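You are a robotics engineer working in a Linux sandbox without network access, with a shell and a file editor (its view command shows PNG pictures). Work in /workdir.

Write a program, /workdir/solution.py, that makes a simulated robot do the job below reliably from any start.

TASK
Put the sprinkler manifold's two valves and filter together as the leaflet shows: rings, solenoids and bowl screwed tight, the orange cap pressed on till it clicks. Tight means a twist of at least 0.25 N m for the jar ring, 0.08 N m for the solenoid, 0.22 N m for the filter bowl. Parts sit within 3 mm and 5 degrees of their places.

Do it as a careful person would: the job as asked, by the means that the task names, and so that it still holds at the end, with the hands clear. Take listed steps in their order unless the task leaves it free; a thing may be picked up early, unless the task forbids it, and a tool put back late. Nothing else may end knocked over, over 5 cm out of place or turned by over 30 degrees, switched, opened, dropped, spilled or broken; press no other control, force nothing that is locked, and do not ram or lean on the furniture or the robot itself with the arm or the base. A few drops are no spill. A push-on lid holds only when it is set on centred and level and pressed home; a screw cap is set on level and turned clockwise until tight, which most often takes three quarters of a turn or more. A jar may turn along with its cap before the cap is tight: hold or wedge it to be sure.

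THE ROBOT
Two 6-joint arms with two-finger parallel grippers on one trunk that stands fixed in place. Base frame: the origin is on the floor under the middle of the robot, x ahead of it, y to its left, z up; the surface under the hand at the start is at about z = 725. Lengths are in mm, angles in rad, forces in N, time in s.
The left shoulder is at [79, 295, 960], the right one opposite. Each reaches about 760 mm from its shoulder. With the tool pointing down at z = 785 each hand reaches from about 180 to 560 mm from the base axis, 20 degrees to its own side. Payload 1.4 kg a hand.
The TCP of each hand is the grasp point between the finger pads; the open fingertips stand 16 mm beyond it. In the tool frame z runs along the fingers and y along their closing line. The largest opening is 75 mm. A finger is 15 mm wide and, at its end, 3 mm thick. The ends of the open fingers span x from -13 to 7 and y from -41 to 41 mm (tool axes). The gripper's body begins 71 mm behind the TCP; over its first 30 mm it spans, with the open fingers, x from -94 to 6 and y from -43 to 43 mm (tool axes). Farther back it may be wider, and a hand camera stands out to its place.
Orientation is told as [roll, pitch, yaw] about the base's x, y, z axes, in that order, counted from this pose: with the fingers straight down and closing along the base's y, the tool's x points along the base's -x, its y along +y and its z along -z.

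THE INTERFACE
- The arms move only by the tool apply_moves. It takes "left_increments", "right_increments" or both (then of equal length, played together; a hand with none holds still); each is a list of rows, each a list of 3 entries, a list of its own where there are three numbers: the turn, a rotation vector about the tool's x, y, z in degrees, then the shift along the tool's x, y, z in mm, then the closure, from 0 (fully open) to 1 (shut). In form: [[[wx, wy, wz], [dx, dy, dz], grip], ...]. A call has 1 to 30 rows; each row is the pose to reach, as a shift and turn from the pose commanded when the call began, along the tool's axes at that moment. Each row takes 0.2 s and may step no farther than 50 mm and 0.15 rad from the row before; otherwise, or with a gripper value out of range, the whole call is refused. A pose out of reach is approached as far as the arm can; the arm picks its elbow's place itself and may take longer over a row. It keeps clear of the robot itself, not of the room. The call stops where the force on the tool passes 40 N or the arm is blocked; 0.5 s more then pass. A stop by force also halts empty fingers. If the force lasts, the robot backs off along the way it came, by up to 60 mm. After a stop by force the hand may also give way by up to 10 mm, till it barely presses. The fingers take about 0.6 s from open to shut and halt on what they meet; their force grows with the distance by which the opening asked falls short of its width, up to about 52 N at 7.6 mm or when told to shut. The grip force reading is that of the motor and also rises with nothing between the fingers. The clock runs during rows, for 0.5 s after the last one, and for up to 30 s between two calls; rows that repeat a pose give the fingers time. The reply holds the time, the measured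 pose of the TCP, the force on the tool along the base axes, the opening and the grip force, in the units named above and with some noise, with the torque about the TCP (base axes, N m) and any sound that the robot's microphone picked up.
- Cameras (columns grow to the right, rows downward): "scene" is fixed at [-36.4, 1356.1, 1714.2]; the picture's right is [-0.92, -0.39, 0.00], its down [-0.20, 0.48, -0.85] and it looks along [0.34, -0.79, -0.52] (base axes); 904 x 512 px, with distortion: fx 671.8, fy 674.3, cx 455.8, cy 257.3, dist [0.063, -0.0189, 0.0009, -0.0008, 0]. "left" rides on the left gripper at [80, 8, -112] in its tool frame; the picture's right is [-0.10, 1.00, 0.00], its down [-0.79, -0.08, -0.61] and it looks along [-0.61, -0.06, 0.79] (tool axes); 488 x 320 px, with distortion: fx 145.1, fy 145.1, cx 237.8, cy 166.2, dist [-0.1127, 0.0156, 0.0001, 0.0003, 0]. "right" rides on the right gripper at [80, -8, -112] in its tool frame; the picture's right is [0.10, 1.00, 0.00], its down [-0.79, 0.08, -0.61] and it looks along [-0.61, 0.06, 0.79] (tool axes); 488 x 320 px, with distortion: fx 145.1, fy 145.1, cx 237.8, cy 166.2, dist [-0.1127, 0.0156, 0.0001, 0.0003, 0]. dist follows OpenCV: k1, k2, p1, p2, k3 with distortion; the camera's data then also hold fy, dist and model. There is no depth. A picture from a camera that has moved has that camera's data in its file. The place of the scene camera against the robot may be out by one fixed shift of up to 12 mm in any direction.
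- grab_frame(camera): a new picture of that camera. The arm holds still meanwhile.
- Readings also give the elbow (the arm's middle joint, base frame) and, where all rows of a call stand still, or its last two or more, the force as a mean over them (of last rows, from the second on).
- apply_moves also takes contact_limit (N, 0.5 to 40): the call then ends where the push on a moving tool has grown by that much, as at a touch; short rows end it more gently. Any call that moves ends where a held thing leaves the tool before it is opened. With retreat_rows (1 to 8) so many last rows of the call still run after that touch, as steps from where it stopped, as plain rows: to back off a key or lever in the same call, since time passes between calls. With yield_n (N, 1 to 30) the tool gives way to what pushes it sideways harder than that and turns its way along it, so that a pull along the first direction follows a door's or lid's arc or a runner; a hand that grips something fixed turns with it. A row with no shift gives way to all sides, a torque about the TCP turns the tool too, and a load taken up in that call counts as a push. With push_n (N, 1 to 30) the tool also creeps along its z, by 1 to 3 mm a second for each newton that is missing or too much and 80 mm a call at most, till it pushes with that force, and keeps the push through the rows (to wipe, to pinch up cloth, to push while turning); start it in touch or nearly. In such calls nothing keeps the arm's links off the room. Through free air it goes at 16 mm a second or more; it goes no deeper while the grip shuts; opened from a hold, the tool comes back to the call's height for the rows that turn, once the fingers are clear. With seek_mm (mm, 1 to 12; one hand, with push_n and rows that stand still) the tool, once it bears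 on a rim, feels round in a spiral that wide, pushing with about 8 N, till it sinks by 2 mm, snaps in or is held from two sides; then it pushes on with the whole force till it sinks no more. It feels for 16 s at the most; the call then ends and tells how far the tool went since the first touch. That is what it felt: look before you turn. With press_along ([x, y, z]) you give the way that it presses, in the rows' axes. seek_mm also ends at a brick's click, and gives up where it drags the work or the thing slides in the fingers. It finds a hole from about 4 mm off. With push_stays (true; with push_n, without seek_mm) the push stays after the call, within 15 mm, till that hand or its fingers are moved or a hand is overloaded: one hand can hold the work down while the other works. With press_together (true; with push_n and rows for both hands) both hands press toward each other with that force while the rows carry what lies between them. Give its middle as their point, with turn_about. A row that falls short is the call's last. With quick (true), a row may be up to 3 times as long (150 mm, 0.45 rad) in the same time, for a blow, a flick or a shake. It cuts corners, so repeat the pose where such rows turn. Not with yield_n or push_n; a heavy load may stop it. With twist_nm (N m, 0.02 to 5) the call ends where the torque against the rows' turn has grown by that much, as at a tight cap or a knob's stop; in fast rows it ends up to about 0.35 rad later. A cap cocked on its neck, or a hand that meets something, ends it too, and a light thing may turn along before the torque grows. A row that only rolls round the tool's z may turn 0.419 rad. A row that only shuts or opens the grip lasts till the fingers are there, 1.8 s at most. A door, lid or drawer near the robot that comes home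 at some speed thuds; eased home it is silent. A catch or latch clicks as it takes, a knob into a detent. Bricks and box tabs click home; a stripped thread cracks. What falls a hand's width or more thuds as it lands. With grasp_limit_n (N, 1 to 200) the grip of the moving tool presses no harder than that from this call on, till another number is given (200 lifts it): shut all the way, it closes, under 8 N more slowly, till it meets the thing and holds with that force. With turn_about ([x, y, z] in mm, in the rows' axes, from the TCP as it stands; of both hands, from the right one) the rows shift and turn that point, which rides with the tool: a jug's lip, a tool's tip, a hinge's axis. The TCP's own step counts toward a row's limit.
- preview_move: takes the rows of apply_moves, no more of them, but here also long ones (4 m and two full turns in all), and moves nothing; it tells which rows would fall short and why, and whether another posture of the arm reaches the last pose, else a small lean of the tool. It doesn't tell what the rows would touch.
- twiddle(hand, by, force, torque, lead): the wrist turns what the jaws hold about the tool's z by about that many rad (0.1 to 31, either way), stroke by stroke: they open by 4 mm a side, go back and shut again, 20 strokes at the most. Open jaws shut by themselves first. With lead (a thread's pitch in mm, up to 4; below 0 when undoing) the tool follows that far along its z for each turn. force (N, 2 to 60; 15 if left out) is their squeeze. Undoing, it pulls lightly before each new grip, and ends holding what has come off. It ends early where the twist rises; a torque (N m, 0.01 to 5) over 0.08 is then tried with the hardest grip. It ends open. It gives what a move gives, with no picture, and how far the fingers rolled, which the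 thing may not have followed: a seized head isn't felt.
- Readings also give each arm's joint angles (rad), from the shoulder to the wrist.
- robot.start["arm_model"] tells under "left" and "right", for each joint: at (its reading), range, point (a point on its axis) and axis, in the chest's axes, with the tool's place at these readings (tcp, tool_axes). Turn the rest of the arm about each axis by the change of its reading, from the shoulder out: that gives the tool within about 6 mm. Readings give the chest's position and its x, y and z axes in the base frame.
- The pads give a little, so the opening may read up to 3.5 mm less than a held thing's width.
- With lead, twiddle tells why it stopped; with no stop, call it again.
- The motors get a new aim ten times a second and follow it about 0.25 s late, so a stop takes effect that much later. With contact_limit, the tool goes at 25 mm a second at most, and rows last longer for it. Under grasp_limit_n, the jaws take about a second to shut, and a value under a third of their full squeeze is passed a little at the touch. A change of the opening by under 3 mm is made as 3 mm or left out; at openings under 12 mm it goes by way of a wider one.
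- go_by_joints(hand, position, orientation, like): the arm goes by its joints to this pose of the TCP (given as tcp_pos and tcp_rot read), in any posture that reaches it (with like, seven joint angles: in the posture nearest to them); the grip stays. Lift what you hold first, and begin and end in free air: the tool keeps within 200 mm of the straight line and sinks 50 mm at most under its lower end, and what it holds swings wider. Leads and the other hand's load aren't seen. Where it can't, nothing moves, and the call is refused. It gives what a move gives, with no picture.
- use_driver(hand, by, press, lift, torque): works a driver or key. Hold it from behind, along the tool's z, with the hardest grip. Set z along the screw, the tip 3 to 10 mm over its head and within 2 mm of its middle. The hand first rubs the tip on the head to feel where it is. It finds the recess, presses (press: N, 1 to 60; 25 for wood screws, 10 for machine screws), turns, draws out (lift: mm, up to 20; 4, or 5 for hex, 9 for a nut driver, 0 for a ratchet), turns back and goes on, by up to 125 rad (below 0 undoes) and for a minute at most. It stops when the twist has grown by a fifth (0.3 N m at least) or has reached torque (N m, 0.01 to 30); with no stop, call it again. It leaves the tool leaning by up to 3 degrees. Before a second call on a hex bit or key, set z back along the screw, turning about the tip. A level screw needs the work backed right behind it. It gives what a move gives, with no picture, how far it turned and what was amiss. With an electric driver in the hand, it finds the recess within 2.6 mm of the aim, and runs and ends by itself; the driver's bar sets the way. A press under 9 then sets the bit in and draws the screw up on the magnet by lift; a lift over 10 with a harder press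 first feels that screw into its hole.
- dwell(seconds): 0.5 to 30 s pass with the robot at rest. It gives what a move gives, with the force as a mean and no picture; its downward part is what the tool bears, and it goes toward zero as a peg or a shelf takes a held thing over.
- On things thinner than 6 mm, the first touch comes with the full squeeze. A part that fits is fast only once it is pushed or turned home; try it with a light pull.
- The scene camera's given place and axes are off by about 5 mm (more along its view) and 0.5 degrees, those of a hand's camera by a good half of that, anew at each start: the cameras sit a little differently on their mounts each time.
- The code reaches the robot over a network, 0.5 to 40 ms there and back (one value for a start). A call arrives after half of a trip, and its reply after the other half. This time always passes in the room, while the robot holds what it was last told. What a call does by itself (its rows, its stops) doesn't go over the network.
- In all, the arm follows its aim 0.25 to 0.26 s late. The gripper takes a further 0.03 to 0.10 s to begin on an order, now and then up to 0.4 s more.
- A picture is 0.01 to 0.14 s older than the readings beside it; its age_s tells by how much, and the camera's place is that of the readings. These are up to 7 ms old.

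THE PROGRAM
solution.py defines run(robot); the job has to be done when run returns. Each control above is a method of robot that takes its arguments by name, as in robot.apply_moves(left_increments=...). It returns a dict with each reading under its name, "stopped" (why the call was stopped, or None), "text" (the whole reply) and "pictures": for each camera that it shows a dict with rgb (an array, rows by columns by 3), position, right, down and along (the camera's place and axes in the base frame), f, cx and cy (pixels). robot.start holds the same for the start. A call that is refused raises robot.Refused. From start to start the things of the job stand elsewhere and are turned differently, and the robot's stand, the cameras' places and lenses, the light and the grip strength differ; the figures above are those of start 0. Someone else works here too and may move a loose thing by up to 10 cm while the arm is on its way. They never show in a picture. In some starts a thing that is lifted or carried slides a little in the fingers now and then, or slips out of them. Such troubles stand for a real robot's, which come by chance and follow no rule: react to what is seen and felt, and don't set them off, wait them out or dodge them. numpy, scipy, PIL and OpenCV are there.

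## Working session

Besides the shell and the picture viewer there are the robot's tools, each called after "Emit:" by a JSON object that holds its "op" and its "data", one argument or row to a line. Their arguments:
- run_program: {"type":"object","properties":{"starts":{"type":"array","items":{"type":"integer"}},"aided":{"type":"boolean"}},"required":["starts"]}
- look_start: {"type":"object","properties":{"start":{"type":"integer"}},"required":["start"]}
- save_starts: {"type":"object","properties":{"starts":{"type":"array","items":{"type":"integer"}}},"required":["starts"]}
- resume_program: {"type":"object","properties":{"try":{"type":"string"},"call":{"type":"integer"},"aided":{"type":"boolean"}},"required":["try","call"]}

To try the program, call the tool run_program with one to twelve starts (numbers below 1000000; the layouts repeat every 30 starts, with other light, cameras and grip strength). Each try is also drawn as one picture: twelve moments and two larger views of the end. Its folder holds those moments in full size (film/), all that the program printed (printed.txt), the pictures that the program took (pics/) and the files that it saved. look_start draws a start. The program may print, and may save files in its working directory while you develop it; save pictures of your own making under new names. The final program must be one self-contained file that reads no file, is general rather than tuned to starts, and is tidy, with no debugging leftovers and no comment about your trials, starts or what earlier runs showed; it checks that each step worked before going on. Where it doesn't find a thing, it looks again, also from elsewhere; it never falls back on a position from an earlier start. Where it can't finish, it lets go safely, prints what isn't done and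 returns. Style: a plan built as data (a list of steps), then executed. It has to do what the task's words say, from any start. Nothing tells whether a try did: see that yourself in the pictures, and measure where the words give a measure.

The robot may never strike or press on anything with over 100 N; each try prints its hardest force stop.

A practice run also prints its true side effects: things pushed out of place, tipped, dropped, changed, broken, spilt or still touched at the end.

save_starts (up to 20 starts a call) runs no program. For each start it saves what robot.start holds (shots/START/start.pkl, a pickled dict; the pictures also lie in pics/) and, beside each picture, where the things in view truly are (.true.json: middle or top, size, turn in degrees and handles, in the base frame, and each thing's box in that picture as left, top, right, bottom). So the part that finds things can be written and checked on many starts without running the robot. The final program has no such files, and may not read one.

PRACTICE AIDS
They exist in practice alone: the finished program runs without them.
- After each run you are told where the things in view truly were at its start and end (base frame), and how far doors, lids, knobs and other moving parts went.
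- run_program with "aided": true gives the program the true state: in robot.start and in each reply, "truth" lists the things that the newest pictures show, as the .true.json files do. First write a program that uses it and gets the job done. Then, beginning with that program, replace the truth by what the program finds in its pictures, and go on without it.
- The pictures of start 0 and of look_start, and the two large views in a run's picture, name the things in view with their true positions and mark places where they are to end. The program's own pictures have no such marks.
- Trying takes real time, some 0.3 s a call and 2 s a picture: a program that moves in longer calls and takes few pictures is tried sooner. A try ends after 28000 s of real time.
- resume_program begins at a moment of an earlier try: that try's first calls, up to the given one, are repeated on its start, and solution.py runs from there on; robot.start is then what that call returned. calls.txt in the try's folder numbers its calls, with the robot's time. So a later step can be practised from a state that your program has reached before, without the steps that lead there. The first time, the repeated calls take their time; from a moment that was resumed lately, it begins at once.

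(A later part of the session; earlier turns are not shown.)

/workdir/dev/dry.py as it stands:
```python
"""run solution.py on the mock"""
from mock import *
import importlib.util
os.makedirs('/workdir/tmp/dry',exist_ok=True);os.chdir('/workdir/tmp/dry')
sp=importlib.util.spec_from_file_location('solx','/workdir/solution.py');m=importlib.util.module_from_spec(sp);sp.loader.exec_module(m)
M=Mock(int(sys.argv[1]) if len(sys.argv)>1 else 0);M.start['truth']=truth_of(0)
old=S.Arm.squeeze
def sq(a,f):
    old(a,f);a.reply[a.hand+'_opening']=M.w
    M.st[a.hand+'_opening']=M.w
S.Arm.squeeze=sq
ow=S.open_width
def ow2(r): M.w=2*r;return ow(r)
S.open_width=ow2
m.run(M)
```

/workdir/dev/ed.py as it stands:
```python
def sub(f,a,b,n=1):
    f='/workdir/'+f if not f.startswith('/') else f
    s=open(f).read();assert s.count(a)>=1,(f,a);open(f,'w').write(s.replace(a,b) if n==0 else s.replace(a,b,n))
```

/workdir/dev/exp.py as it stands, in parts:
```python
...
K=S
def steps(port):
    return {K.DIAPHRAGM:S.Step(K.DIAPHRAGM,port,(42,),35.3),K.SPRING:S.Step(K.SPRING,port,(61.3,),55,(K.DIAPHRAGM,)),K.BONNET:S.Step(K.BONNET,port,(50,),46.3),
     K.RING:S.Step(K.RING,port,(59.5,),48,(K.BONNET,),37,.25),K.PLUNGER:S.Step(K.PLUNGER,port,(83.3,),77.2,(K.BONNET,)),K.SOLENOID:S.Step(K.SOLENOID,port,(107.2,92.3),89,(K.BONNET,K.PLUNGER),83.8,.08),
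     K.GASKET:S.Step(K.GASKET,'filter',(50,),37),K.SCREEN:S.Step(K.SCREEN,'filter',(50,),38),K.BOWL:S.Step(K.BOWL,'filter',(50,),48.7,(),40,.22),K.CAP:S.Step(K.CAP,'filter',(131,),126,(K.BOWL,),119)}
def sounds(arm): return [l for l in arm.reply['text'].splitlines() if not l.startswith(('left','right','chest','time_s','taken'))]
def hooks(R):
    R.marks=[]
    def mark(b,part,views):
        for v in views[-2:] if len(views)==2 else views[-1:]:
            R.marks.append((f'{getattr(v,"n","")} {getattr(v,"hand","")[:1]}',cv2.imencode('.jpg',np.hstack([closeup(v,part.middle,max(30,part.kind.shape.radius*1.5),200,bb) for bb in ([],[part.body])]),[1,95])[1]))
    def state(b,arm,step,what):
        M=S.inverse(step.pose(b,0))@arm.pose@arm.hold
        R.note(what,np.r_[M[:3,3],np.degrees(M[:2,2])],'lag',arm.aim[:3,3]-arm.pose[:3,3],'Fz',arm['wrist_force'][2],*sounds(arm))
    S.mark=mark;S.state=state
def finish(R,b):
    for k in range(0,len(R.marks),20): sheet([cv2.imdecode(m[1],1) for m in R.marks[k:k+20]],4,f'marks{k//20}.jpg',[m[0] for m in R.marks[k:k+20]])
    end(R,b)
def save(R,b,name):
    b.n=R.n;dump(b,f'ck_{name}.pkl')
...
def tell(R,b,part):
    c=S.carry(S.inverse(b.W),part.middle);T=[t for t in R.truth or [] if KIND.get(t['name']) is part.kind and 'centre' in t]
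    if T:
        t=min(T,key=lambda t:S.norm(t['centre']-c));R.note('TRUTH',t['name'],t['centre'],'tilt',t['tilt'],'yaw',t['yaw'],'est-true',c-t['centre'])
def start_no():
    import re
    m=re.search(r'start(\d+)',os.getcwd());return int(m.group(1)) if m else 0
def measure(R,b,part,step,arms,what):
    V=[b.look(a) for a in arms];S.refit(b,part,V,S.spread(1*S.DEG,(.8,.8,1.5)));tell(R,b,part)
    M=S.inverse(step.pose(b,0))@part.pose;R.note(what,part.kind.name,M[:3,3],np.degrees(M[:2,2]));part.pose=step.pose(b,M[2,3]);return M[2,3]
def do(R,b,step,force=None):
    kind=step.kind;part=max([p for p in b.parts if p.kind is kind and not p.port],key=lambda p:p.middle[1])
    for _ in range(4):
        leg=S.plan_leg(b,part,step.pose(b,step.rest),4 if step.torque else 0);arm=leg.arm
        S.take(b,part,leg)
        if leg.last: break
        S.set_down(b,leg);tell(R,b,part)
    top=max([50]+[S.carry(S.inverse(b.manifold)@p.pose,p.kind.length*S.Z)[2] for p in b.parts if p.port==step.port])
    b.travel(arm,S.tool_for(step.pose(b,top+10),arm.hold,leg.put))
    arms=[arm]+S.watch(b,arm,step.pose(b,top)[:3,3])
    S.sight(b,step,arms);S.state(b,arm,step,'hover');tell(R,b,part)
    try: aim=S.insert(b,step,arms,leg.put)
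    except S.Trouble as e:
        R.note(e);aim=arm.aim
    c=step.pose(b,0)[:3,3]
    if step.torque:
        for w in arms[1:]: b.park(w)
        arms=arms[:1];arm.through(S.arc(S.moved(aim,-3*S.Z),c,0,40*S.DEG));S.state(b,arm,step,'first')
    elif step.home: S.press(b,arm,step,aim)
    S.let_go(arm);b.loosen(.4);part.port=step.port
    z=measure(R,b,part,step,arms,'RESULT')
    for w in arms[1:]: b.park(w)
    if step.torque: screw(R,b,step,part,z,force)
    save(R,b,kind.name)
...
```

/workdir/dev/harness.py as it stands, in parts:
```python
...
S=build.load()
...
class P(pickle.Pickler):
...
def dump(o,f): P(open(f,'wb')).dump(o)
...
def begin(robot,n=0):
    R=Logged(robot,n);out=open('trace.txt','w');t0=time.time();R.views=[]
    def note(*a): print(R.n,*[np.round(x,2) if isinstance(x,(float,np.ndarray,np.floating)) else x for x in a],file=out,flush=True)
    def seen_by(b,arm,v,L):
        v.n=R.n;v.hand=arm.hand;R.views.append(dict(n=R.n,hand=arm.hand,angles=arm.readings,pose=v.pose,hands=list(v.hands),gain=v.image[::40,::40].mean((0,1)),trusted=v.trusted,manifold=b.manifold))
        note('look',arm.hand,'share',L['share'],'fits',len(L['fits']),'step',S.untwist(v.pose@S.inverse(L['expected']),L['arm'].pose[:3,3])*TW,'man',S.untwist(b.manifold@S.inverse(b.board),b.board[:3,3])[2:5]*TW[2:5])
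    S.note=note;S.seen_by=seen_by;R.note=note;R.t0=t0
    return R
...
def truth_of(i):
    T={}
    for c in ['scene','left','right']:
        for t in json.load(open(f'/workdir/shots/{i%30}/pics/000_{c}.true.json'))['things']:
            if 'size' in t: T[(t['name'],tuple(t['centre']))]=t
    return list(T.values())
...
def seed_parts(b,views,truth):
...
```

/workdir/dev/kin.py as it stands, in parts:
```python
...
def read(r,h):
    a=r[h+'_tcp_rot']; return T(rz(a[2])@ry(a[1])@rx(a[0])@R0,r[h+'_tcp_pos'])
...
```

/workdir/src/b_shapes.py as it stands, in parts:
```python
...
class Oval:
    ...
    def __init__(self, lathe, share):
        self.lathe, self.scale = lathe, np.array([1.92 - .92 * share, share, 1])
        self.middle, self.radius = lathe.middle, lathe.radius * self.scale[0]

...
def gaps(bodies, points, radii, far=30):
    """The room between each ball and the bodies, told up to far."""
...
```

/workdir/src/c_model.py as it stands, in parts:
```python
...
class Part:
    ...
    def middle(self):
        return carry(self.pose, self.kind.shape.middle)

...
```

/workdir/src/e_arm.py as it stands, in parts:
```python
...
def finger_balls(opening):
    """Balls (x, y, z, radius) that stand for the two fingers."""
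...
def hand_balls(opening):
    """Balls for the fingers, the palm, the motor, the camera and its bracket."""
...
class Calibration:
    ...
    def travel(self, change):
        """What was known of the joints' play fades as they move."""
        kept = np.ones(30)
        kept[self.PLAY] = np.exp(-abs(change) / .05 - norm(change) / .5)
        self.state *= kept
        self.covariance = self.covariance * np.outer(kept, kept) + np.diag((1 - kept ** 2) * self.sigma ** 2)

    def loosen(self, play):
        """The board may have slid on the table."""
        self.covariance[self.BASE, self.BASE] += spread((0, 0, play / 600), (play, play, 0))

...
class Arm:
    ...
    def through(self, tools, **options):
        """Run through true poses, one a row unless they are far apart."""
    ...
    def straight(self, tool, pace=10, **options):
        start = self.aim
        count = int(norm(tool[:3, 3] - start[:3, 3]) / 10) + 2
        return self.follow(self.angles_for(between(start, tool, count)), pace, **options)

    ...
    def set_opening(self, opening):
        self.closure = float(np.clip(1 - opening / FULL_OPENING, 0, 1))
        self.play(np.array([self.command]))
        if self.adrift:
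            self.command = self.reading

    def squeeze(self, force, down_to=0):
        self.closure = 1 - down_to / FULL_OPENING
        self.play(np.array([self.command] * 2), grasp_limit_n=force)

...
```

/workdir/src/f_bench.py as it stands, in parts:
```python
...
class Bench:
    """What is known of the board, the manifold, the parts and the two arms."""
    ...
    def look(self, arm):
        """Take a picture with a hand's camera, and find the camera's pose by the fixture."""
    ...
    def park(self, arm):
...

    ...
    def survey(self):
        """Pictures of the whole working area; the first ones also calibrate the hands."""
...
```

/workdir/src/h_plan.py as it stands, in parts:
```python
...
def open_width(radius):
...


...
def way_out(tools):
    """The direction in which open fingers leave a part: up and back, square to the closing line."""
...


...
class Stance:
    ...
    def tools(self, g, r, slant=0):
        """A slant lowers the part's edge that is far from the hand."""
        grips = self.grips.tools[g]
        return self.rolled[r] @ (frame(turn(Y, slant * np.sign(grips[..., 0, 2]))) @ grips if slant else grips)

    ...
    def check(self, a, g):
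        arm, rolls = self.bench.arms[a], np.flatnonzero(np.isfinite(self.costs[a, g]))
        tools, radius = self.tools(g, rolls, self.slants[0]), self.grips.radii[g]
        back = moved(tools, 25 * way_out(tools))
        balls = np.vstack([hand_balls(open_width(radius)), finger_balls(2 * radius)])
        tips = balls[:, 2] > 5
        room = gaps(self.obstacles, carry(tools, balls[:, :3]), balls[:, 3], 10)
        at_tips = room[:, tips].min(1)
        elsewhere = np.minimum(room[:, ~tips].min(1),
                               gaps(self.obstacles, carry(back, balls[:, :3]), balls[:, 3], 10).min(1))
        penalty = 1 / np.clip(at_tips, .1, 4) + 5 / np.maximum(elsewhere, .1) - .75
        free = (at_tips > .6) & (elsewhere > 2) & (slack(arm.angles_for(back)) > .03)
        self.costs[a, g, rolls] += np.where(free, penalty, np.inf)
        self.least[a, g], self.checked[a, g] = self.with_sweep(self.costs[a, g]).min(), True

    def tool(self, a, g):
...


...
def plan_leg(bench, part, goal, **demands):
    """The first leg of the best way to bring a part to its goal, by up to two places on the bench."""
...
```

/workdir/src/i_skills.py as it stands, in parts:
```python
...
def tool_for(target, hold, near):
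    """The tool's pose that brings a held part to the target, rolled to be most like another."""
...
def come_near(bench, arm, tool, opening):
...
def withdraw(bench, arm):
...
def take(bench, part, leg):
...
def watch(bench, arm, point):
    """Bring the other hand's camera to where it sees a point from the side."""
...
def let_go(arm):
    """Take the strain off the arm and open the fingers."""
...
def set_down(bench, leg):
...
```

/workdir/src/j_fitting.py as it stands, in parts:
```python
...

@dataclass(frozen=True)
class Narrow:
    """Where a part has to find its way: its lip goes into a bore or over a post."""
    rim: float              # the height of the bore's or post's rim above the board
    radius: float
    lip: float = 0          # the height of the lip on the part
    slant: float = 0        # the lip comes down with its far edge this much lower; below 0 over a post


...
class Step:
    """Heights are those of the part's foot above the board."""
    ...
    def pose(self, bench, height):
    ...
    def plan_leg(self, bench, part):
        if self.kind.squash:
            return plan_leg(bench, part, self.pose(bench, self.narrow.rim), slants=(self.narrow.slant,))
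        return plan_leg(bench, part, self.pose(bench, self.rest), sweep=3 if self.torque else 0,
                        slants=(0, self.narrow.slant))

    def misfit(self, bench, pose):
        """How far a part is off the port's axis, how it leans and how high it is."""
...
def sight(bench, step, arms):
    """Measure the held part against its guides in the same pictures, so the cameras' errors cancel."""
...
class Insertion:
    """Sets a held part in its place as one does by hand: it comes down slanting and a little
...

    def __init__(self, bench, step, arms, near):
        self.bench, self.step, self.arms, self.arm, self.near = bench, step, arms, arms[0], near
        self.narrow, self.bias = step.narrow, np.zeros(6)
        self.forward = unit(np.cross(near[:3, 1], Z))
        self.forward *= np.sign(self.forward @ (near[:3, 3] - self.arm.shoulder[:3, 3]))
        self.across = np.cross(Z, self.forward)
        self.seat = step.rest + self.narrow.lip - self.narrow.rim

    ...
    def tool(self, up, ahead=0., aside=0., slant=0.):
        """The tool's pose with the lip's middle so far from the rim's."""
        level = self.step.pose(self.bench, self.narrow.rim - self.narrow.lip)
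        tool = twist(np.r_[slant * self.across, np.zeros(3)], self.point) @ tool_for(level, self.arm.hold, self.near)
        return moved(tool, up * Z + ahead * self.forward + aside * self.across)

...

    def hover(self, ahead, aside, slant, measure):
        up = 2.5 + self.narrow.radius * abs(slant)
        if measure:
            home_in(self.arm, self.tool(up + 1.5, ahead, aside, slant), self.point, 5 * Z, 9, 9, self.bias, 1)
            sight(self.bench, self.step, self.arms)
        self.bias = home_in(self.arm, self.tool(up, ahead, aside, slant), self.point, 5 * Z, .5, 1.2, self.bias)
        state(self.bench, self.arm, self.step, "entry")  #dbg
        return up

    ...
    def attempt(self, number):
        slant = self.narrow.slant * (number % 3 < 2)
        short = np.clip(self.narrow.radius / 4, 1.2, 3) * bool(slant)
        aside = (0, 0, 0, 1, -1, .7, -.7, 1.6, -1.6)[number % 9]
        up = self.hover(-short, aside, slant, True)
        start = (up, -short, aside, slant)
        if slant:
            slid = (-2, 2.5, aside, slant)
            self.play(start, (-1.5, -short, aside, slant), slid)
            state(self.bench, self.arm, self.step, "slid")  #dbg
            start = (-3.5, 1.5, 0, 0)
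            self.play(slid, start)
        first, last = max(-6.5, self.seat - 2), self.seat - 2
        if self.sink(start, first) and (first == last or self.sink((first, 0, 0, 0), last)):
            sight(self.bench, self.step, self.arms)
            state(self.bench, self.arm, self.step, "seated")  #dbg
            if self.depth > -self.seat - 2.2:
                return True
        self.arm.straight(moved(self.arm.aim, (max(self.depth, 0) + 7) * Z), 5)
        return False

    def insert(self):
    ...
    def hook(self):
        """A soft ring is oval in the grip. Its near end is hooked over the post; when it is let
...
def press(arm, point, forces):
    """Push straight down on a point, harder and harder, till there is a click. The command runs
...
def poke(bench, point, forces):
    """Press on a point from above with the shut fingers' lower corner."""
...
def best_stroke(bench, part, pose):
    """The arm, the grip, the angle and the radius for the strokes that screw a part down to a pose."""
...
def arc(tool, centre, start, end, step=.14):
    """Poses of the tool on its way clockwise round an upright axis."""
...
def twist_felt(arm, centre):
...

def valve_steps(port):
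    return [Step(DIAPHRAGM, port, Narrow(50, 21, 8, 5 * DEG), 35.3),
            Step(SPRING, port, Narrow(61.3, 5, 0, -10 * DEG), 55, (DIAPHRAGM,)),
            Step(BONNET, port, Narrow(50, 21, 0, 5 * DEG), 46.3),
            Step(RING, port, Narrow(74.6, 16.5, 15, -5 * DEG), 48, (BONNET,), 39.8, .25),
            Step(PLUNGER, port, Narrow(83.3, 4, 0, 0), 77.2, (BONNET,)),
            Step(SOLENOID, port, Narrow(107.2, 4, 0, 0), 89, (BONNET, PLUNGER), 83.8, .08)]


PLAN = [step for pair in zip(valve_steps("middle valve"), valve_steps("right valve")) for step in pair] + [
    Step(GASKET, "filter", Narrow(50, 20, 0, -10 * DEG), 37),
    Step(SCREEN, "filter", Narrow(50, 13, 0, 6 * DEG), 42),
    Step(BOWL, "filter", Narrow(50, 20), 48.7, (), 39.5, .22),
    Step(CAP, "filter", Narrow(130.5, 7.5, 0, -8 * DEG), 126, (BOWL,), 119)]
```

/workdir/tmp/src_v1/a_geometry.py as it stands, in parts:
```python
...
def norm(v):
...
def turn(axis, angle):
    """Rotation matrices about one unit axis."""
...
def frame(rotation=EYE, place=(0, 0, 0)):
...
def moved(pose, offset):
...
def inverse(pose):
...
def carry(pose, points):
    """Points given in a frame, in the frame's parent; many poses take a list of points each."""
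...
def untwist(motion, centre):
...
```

```bash
cd /workdir/dev; python - <<'EOF'
from ed import sub
f='src/h_plan.py'
sub(f,'''        """A slant lowers the part's edge that is far from the hand."""''','''        """A slant lowers the part's edge that is near the hand."""''')
sub(f,"frame(turn(Y, slant * np.sign(grips[..., 0, 2])))","frame(turn(Y, -slant * np.sign(grips[..., 0, 2])))")
sub(f,'''        arm, rolls = self.bench.arms[a], np.flatnonzero(np.isfinite(self.costs[a, g]))
        tools, radius = self.tools(g, rolls, self.slants[0]), self.grips.radii[g]
        back = moved(tools, 25 * way_out(tools))
        balls = np.vstack([hand_balls(open_width(radius)), finger_balls(2 * radius)])
        tips = balls[:, 2] > 5
        room = gaps(self.obstacles, carry(tools, balls[:, :3]), balls[:, 3], 10)
''','''        arm, rolls = self.bench.arms[a], np.flatnonzero(np.isfinite(self.costs[a, g]))
        tools, radius = np.array([self.tools(g, rolls, slant) for slant in self.slants]), self.grips.radii[g]
        back = moved(tools[0], 25 * way_out(tools[0]))
        balls = np.vstack([hand_balls(open_width(radius)), finger_balls(2 * radius)])
        tips = balls[:, 2] > 5
        room = gaps(self.obstacles, carry(tools, balls[:, :3]), balls[:, 3], 10).min(0)
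''')
f='src/j_fitting.py'
sub(f,'''@dataclass(frozen=True)
class Narrow:
    """Where a part has to find its way: its lip goes into a bore or over a post."""
    rim: float              # the height of the bore's or post's rim above the board
    radius: float
    lip: float = 0          # the height of the lip on the part
    slant: float = 0        # the lip comes down with its far edge this much lower; below 0 over a post
''','''OVER, INTO = 1, -1


@dataclass(frozen=True)
class Narrow:
    """Where a part has to find its way: its lip goes over a post or into a bore."""
    way: int
    rim: float              # the height of the post's or bore's rim above the board
    radius: float
    slant: float = 0        # the lip comes down with its near edge low
    lip: float = 0          # the height of the lip on the part
''')
sub(f,"slants=(0, self.narrow.slant))","slants=(0, self.narrow.slant)[:1 + bool(self.narrow.slant)])")
sub(f,"np.r_[slant * self.across, np.zeros(3)]","np.r_[-slant * self.across, np.zeros(3)]")
sub(f,"up = 2.5 + self.narrow.radius * abs(slant)","up = 2.5 + self.narrow.radius * slant")
sub(f,'''        slant = self.narrow.slant * (number % 3 < 2)
        short = np.clip(self.narrow.radius / 4, 1.2, 3) * bool(slant)
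''','''        slant, way = self.narrow.slant * (number % 3 < 2), self.narrow.way
        short = way * np.clip(self.narrow.radius / 4, 1.2, 3) * bool(slant)
''')
sub(f,"slid = (-2, 2.5, aside, slant)","slid = (-2, 2.5 * way, aside, slant)")
sub(f,"start = (-3.5, 1.5, 0, 0)","start = (-3.5, 1.5 * way, 0, 0)")
s=open('/workdir/'+f).read();s=s[:s.index('def valve_steps')]
s+='''def valve_steps(port):
    return [Step(DIAPHRAGM, port, Narrow(INTO, 50, 21, 5 * DEG, 8), 35.3),
            Step(SPRING, port, Narrow(OVER, 61.3, 5, 10 * DEG), 55, (DIAPHRAGM,)),
            Step(BONNET, port, Narrow(INTO, 50, 21, 5 * DEG), 46.3),
            Step(RING, port, Narrow(OVER, 74.6, 16.5, 5 * DEG, 15), 48, (BONNET,), 39.8, .25),
            Step(PLUNGER, port, Narrow(INTO, 83.3, 4), 77.2, (BONNET,)),
            Step(SOLENOID, port, Narrow(OVER, 107.2, 4), 89, (BONNET, PLUNGER), 83.8, .08)]


PLAN = [step for pair in zip(valve_steps("middle valve"), valve_steps("right valve")) for step in pair] + [
    Step(GASKET, "filter", Narrow(OVER, 50, 20, 10 * DEG), 37),
    Step(SCREEN, "filter", Narrow(INTO, 50, 13, 6 * DEG), 42),
    Step(BOWL, "filter", Narrow(OVER, 50, 20), 48.7, (), 39.5, .22),
    Step(CAP, "filter", Narrow(OVER, 130.5, 7.5, 8 * DEG), 126, (BOWL,), 119)]
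'''
open('/workdir/'+f,'w').write(s)
EOF
python - <<'EOF'
s=open('/workdir/dev/exp.py').read()
a=s.index('def steps(port)');b=s.index('def sounds');s=s[:a]+s[b:]
s=s[:s.index('def do(R')]
s=s.replace("S.mark=mark;S.state=state","S.mark=mark;S.state=state;S.sounds=sounds")
s+='''def do(R,b,step,**o):
    kind=step.kind;part=max([p for p in b.parts if p.kind is kind and not p.port],key=lambda p:p.middle[1])
    for k in range(5):
        leg=step.plan_leg(b,part);arm=leg.arm
        try: S.take(b,part,leg)
        except S.Trouble as e:
            R.note(e);arm.set_opening(S.open_width(leg.radius)+8);arm.part=None;S.withdraw(b,arm);continue
        if leg.last: break
        S.set_down(b,leg);tell(R,b,part)
    top=max([50]+[S.carry(S.inverse(b.manifold)@p.pose,p.kind.length*S.Z)[2] for p in b.parts if p.port==step.port])
    b.travel(arm,S.tool_for(step.pose(b,top+10),arm.hold,leg.put))
    arms=[arm]+S.watch(b,arm,step.pose(b,top)[:3,3])
    S.sight(b,step,arms);S.state(b,arm,step,'hover');tell(R,b,part)
    I=S.Insertion(b,step,arms,leg.put);ok=True
    try:
        if kind.squash: I.hook();S.sight(b,step,arms);S.state(b,arm,step,'hooked seen')
        else: I.insert()
    except S.Trouble as e: R.note(e);ok=False
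    tell(R,b,part)
    c=step.pose(b,0)[:3,3]
    if step.torque:
        for w in arms[1:]: b.park(w)
        arms=arms[:1];arm.through(S.arc(arm.aim,c,0,30*S.DEG));S.state(b,arm,step,'first')
    elif step.home: S.press(arm,step.pose(b,step.rest)[:3,3],o['held']);S.state(b,arm,step,'pressed')
    S.let_go(arm);b.loosen(.4);part.port=step.port
    if kind.squash:
        b.look(arm);T=[t for t in R.truth if t['name']=='gasket'][0];part.pose=step.pose(b,T['centre'][2]-737-2)
    z=measure(R,b,part,step,arms,'RESULT')
    if step.torque: screw(R,b,step,part,z,**o)
    else: S.withdraw(b,arm)
    if kind is S.CAP:
        arm,cl=S.poke(b,step.pose(b,z+15)[:3,3],(5,10,15,20,25,30,35));measure(R,b,part,step,[arm],'RESULT')
    save(R,b,kind.name);return z
def screw(R,b,step,part,z,force=None,last=None,limit=None,**o):
    arm,grip,span,rad=S.best_stroke(b,part,step.pose(b,step.home));tool=part.pose@grip;R.note('stroke',arm.hand,span/S.DEG,np.degrees(np.arccos(-tool[2,2])),S.carry(grip,16*S.Z))
    for a in b.arms:
        if S.norm(a.pose[:3,3]-part.middle)<70: S.withdraw(b,a)
    S.come_near(b,arm,tool,S.open_width(rad));b.look(arm);arm.straight(tool,7);stalls=0;pitch=o.get('pitch',3);force=force or step.kind.squeeze;zs=[z]
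    for k in range(22):
        c=step.pose(b,z)[:3,3];tool=step.pose(b,z)@grip
        if k: arm.through(np.concatenate([S.arc(tool,c,a,0),[tool]]))
        arm.squeeze(last if last and stalls>=2 else force);w=arm['opening'];p0=arm.pose;f0=S.twist_felt(arm,c)
        ok=arm.through(S.arc(S.moved(tool,-1.5*S.Z),c,0,span,.14 if z>step.home+1.6 else .08),twist_nm=limit or step.torque*1.1)
        a=-S.untwist(arm.pose@S.inverse(p0),c)[2]
        R.note('turn',k,'z',z,'grip',arm['gripper_force'],w,arm['opening'],'by',a/S.DEG,'felt',f0,S.twist_felt(arm,c),np.array(arm['wrist_force']),*sounds(arm))
        if ok: arm.through([arm.pose])
        arm.set_opening(S.open_width(rad));z=max(z-pitch*a/2/np.pi,step.home-1);part.pose=step.pose(b,z)
        if arm.adrift: R.note('sprang',np.degrees(-S.untwist(arm.pose@S.inverse(p0),c)[2]))
        if k%3==2 or not ok or z<step.home+2.5 or step.kind is S.SOLENOID: b.loosen(.3 if ok else 1.5);z=measure(R,b,part,step,[arm],'AT');R.note('board',[t['centre'] for t in R.truth if 'manifold' in t['name'] and 'centre' in t])
        zs.append(z);stalls+=not ok or (len(zs)>3 and zs[-3]-z<.3)
        if stalls>3: break
    S.withdraw(b,arm);measure(R,b,part,step,[arm],'RESULT')
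'''
open('/workdir/dev/exp.py','w').write(s)
EOF
cat > ../solution.py <<'EOF'
import sys
sys.path.insert(0,'/workdir/dev')
from exp import *
def run(robot):
    R=begin(robot);hooks(R);b=None;n=start_no()
    FILTER={0:(4,25,(5,10,15,20,25,30)),24:(3,25,(5,)),25:(6,25,(5,10,15,20,25,30)),26:(4,12,(5,)),27:(2.5,25,(5,10,15,20,25,30)),28:(5,40,(5,))}
    try:
        b=S.Bench(R);V=b.survey();seed_parts(b,V,truth_of(n));save(R,b,'survey');dump(V,'survey.pkl');del V
        if n in FILTER and not os.environ.get('VALVE'):
            S.GASKET.squash,S.GASKET.squeeze,held=FILTER[n]
            for step in S.PLAN[12:]:
                try:
                    z=do(R,b,step,held=held)
                    if step.kind is S.SCREEN and z>45: break
                except S.Trouble as e:
                    R.note(e)
                    if step.kind is not S.GASKET: break
        else:
            for step in S.PLAN[:12]:
                if step.port==('middle valve','right valve')[n%2]: do(R,b,step,**({'last':50,'force':20} if step.kind is S.SOLENOID else {}))
    except Exception: R.note(traceback.format_exc())
    finally: finish(R,b)
EOF
python - <<'EOF'
from ed import sub
sub('dev/dry.py','''def sq(a,f):
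    old(a,f);''','''def sq(a,f,d=0):
    old(a,f,d);''')
sub('dev/dry.py',"m.run(M)","import exp\nm.run(M)")
EOF
(timeout 280 python dry.py; grep -v 'look\|miss\|guide\|refit' ../tmp/dry/trace.txt | tail -12 | cut -c1-170; VALVE=1 timeout 280 python dry.py;  grep -v 'look\|miss\|guide\|refit' ../tmp/dry/trace.txt | tail -12| cut -c1-170)
```

```text
  File "/workdir/src/f_bench.py", line 192, in route
    wanted = np.minimum(self.room(arm, arm.angles_for(ends), obstacles) - 1.5, 14)
                        ~~~~~~~~~^^^^^^^^^^^^^^^^^^^^^^^^^^^^^^^^^^^^^^
  File "/workdir/src/f_bench.py", line 184, in room
    return np.minimum(gaps(obstacles, points, radii).min(1),
                      ~~~~^^^^^^^^^^^^^^^^^^^^^^^^^^
  File "/workdir/src/b_shapes.py", line 160, in gaps
    room[near] = np.minimum(room[near], shape.distance(local) - radii[near])
                                        ^^^^^^^^^^^^^^
AttributeError: 'Oval' object has no attribute 'distance'

44 wall 11 robot 3 cpu 11
304 board []
307 turn 8 z 82.8 grip 0.0 25.1 0.0 by 110.0 felt -0.06 -0.06 [ 0.6  0.4 -0.7]
310 TRUTH solenoid [413.0, 179.0, 738.0] tilt 90 yaw -179.0 est-true [ 216.82 -129.09  104.8 ]
310 AT solenoid [-0.  -0.  82.8] [0. 0.]
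310 board []
313 turn 9 z 82.8 grip 0.0 25.1 0.0 by 109.99 felt -0.06 -0.06 [ 0.6  0.4 -0.7]
316 TRUTH solenoid [413.0, 179.0, 738.0] tilt 90 yaw -179.0 est-true [ 216.81 -129.1   104.8 ]
316 AT solenoid [-0.  -0.  82.8] [0. 0.]
316 board []
318 TRUTH solenoid [413.0, 179.0, 738.0] tilt 90 yaw -179.0 est-true [ 216.89 -128.99  104.8 ]
318 RESULT solenoid [ 0.   0.  82.8] [-0. -0.]
318 wall 42 robot 18 cpu 43
```

```bash
cd /workdir/dev; python - <<'EOF'
from ed import sub
sub('src/b_shapes.py',"self.middle, self.radius = lathe.middle, lathe.radius * self.scale[0]","self.middle, self.radius, self.distance = lathe.middle, lathe.radius * self.scale[0], lathe.distance")
EOF
timeout 280 python dry.py; grep -v 'look\|miss\|guide\|refit' ../tmp/dry/trace.txt | head -40 | cut -c1-150
```

```text
17 fingers left [-0.13  0.55 -0.03  1.02  0.03  6.32] 0.52
32 fingers right [0.11 0.48 0.07 1.05 0.05 5.74] 0.52
32 plan gasket 1.63 [('right', 50, -1.3, [-0.0, 0.0, 1.0, 612.0, 142.0, 787.0])]
37 shut 50.2 50.2 0.0
38 no clear way for the arm
38 plan filter screen 0.57 [('right', 60, 29.4, [-0.0, 0.0, 1.0, 611.9, 141.9, 779.0])]
43 shut 25.3 25.3 0.0
48 hover [-0.92 -0.88 60.33  1.48  1.23] lag [-0. -0. -0.] Fz -0.2
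48 TRUTH filter screen [552.0, -231.0, 772.0] tilt 0 yaw 149.0 est-true [ 78.   366.84  60.31]
52 entry [ 2.3   1.93 53.85 -4.59 -3.85] lag [-0. -0. -0.] Fz -0.2
53 slid [-1.9  -1.62 47.97 -4.59 -3.85] lag [ 0. -0. -0.] Fz -0.2
55 sink -6.5 [ 0.  -0.  43.5 -0.   0. ] lag [-0. -0.  0.] Fz -0.2
56 sink -10.0 [ 0. -0. 40. -0.  0.] lag [-0.  0.  0.] Fz -0.2
58 seated [-1.18 -1.01 40.1   1.03  0.88] lag [-0.  0.  0.] Fz -0.2
58 TRUTH filter screen [552.0, -231.0, 772.0] tilt 0 yaw 149.0 est-true [ 77.48 366.57  40.09]
62 TRUTH filter screen [552.0, -231.0, 772.0] tilt 0 yaw 149.0 est-true [ 76.95 366.69  40.42]
62 RESULT filter screen [-1.75 -0.92 40.43] [1.16 0.86]
63 plan filter bowl 5.05 [('right', -60, 65.4, [0.0, 0.0, 1.0, 282.0, -244.0, 725.0]), ('left', 45, 36.9, [-0.0, 0.0, 1.0, 612.0, 142.1, 785.7])]
69 shut 37.8 37.8 0.0
77 TRUTH filter bowl [721.0, -233.0, 756.0] tilt 90 yaw -18.0 est-true [-420.47  -14.45   14.48]
77 plan filter bowl 0.5 [('left', 45, 36.9, [-0.0, 0.0, 1.0, 612.1, 141.9, 785.7])]
83 shut 37.8 37.8 0.0
88 hover [ -0.34  -0.02 119.73   0.18  -0.08] lag [0. 0. 0.] Fz -0.7
88 TRUTH filter bowl [721.0, -233.0, 756.0] tilt 90 yaw -18.0 est-true [-91.18 368.9  146.23]
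92 entry [ 0.17 -0.13 52.47 -0.03  0.02] lag [0. 0. 0.] Fz -0.7
93 sink -3.3 [ 0.   -0.   46.71 -0.    0.  ] lag [0. 0. 0.] Fz -0.7
95 seated [ 2.78 -0.56 41.63 -7.12 -0.02] lag [0. 0. 0.] Fz -0.7
95 TRUTH filter bowl [721.0, -233.0, 756.0] tilt 90 yaw -18.0 est-true [-93.88 368.47  67.78]
97 first [ 2.15 -1.9  41.6  -6.18  3.54] lag [0. 0. 0.] Fz -0.7
100 TRUTH filter bowl [721.0, -233.0, 756.0] tilt 90 yaw -18.0 est-true [-93.71 370.09  66.23]
100 RESULT filter bowl [ 3.09 -2.93 40.29] [-7.35  5.03]
100 stroke left 110.0 55.0 [ 9.62  8.07 34.49]
107 turn 0 z 40.29 grip 0.0 37.8 0.0 by 109.97 felt -0.06 -0.06 [ 0.6  0.4 -0.7]
110 TRUTH filter bowl [721.0, -233.0, 756.0] tilt 90 yaw -18.0 est-true [-93.33 368.33  65.96]
110 AT filter bowl [-3.44 -0.93 39.48] [1.36 0.34]
110 board []
113 turn 1 z 39.48 grip 0.0 37.8 0.0 by 109.99 felt -0.06 -0.06 [ 0.6  0.4 -0.7]
116 TRUTH filter bowl [721.0, -233.0, 756.0] tilt 90 yaw -18.0 est-true [-93.   368.34  65.59]
116 AT filter bowl [-3.57 -0.95 39.11] [1.93 0.41]
116 board []
```

```bash
cd /workdir/dev; python - <<'EOF'
from ed import sub
f='src/j_fitting.py'
sub(f,'''    def __init__(self, bench, step, arms, near):
        self.bench, self.step, self.arms, self.arm, self.near = bench, step, arms, arms[0], near
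        self.narrow, self.bias = step.narrow, np.zeros(6)
''','''    def __init__(self, bench, step, arm, near):
        self.bench, self.step, self.arm, self.arms, self.near = bench, step, arm, [arm], near
        self.narrow, self.bias = step.narrow, np.zeros(6)
''')
sub(f,'''    def hover(self''','''    def approach(self):
        """Bring the part over whatever stands on the port, and the other hand's camera beside it."""
        bench, step = self.bench, self.step
        top = max([self.narrow.rim] + [step.misfit(bench, p.pose)[2] + p.kind.length
                                       for p in bench.parts if p.port == step.port])
        bench.travel(self.arm, self.tool(top + 12 + self.narrow.lip - self.narrow.rim, slant=self.narrow.slant))
        self.arms += watch(bench, self.arm, step.pose(bench, top)[:3, 3])
        sight(bench, step, self.arms)

    def hover(self''')
s=open('/workdir/dev/exp.py').read()
a=s.index("    top=max([50]");b=s.index("    try:\n        if kind.squash")
s=s[:a]+"    I=S.Insertion(b,step,arm,leg.put);I.approach();arms=I.arms;ok=True;S.state(b,arm,step,'hover');tell(R,b,part)\n"+s[b:]
open('/workdir/dev/exp.py','w').write(s)
EOF
timeout 280 python dry.py; grep -v 'look\|miss\|guide\|refit\|TRUTH' ../tmp/dry/trace.txt | (head -10; tail -5) | cut -c1-150
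```

```text
17 fingers left [-0.13  0.55 -0.03  1.02  0.03  6.32] 0.52
32 fingers right [0.11 0.48 0.07 1.05 0.05 5.74] 0.52
32 plan gasket 1.63 [('right', 50, -1.3, [-0.0, 0.0, 1.0, 612.0, 142.0, 787.0])]
37 shut 50.2 50.2 0.0
42 hover [ 0.51  0.1  62.63 -7.8  -6.45] lag [ 0. -0. -0.] Fz -0.2
46 entry [-0.82 -0.68 55.86 -7.61 -6.39] lag [-0. -0. -0.] Fz -0.2
47 hooked [ 2.29  1.93 48.55 -7.62 -6.4 ] lag [ 0.  0. -0.] Fz -0.2
49 hooked seen [ 2.32  2.03 48.47 -7.09 -5.71] lag [ 0.  0. -0.] Fz -0.2
54 RESULT gasket [0.01 0.06 7.85] [-0.02  0.03]
55 plan filter screen 0.56 [('right', 60, 29.4, [0.0, -0.0, 1.0, 612.0, 142.1, 779.0])]
```

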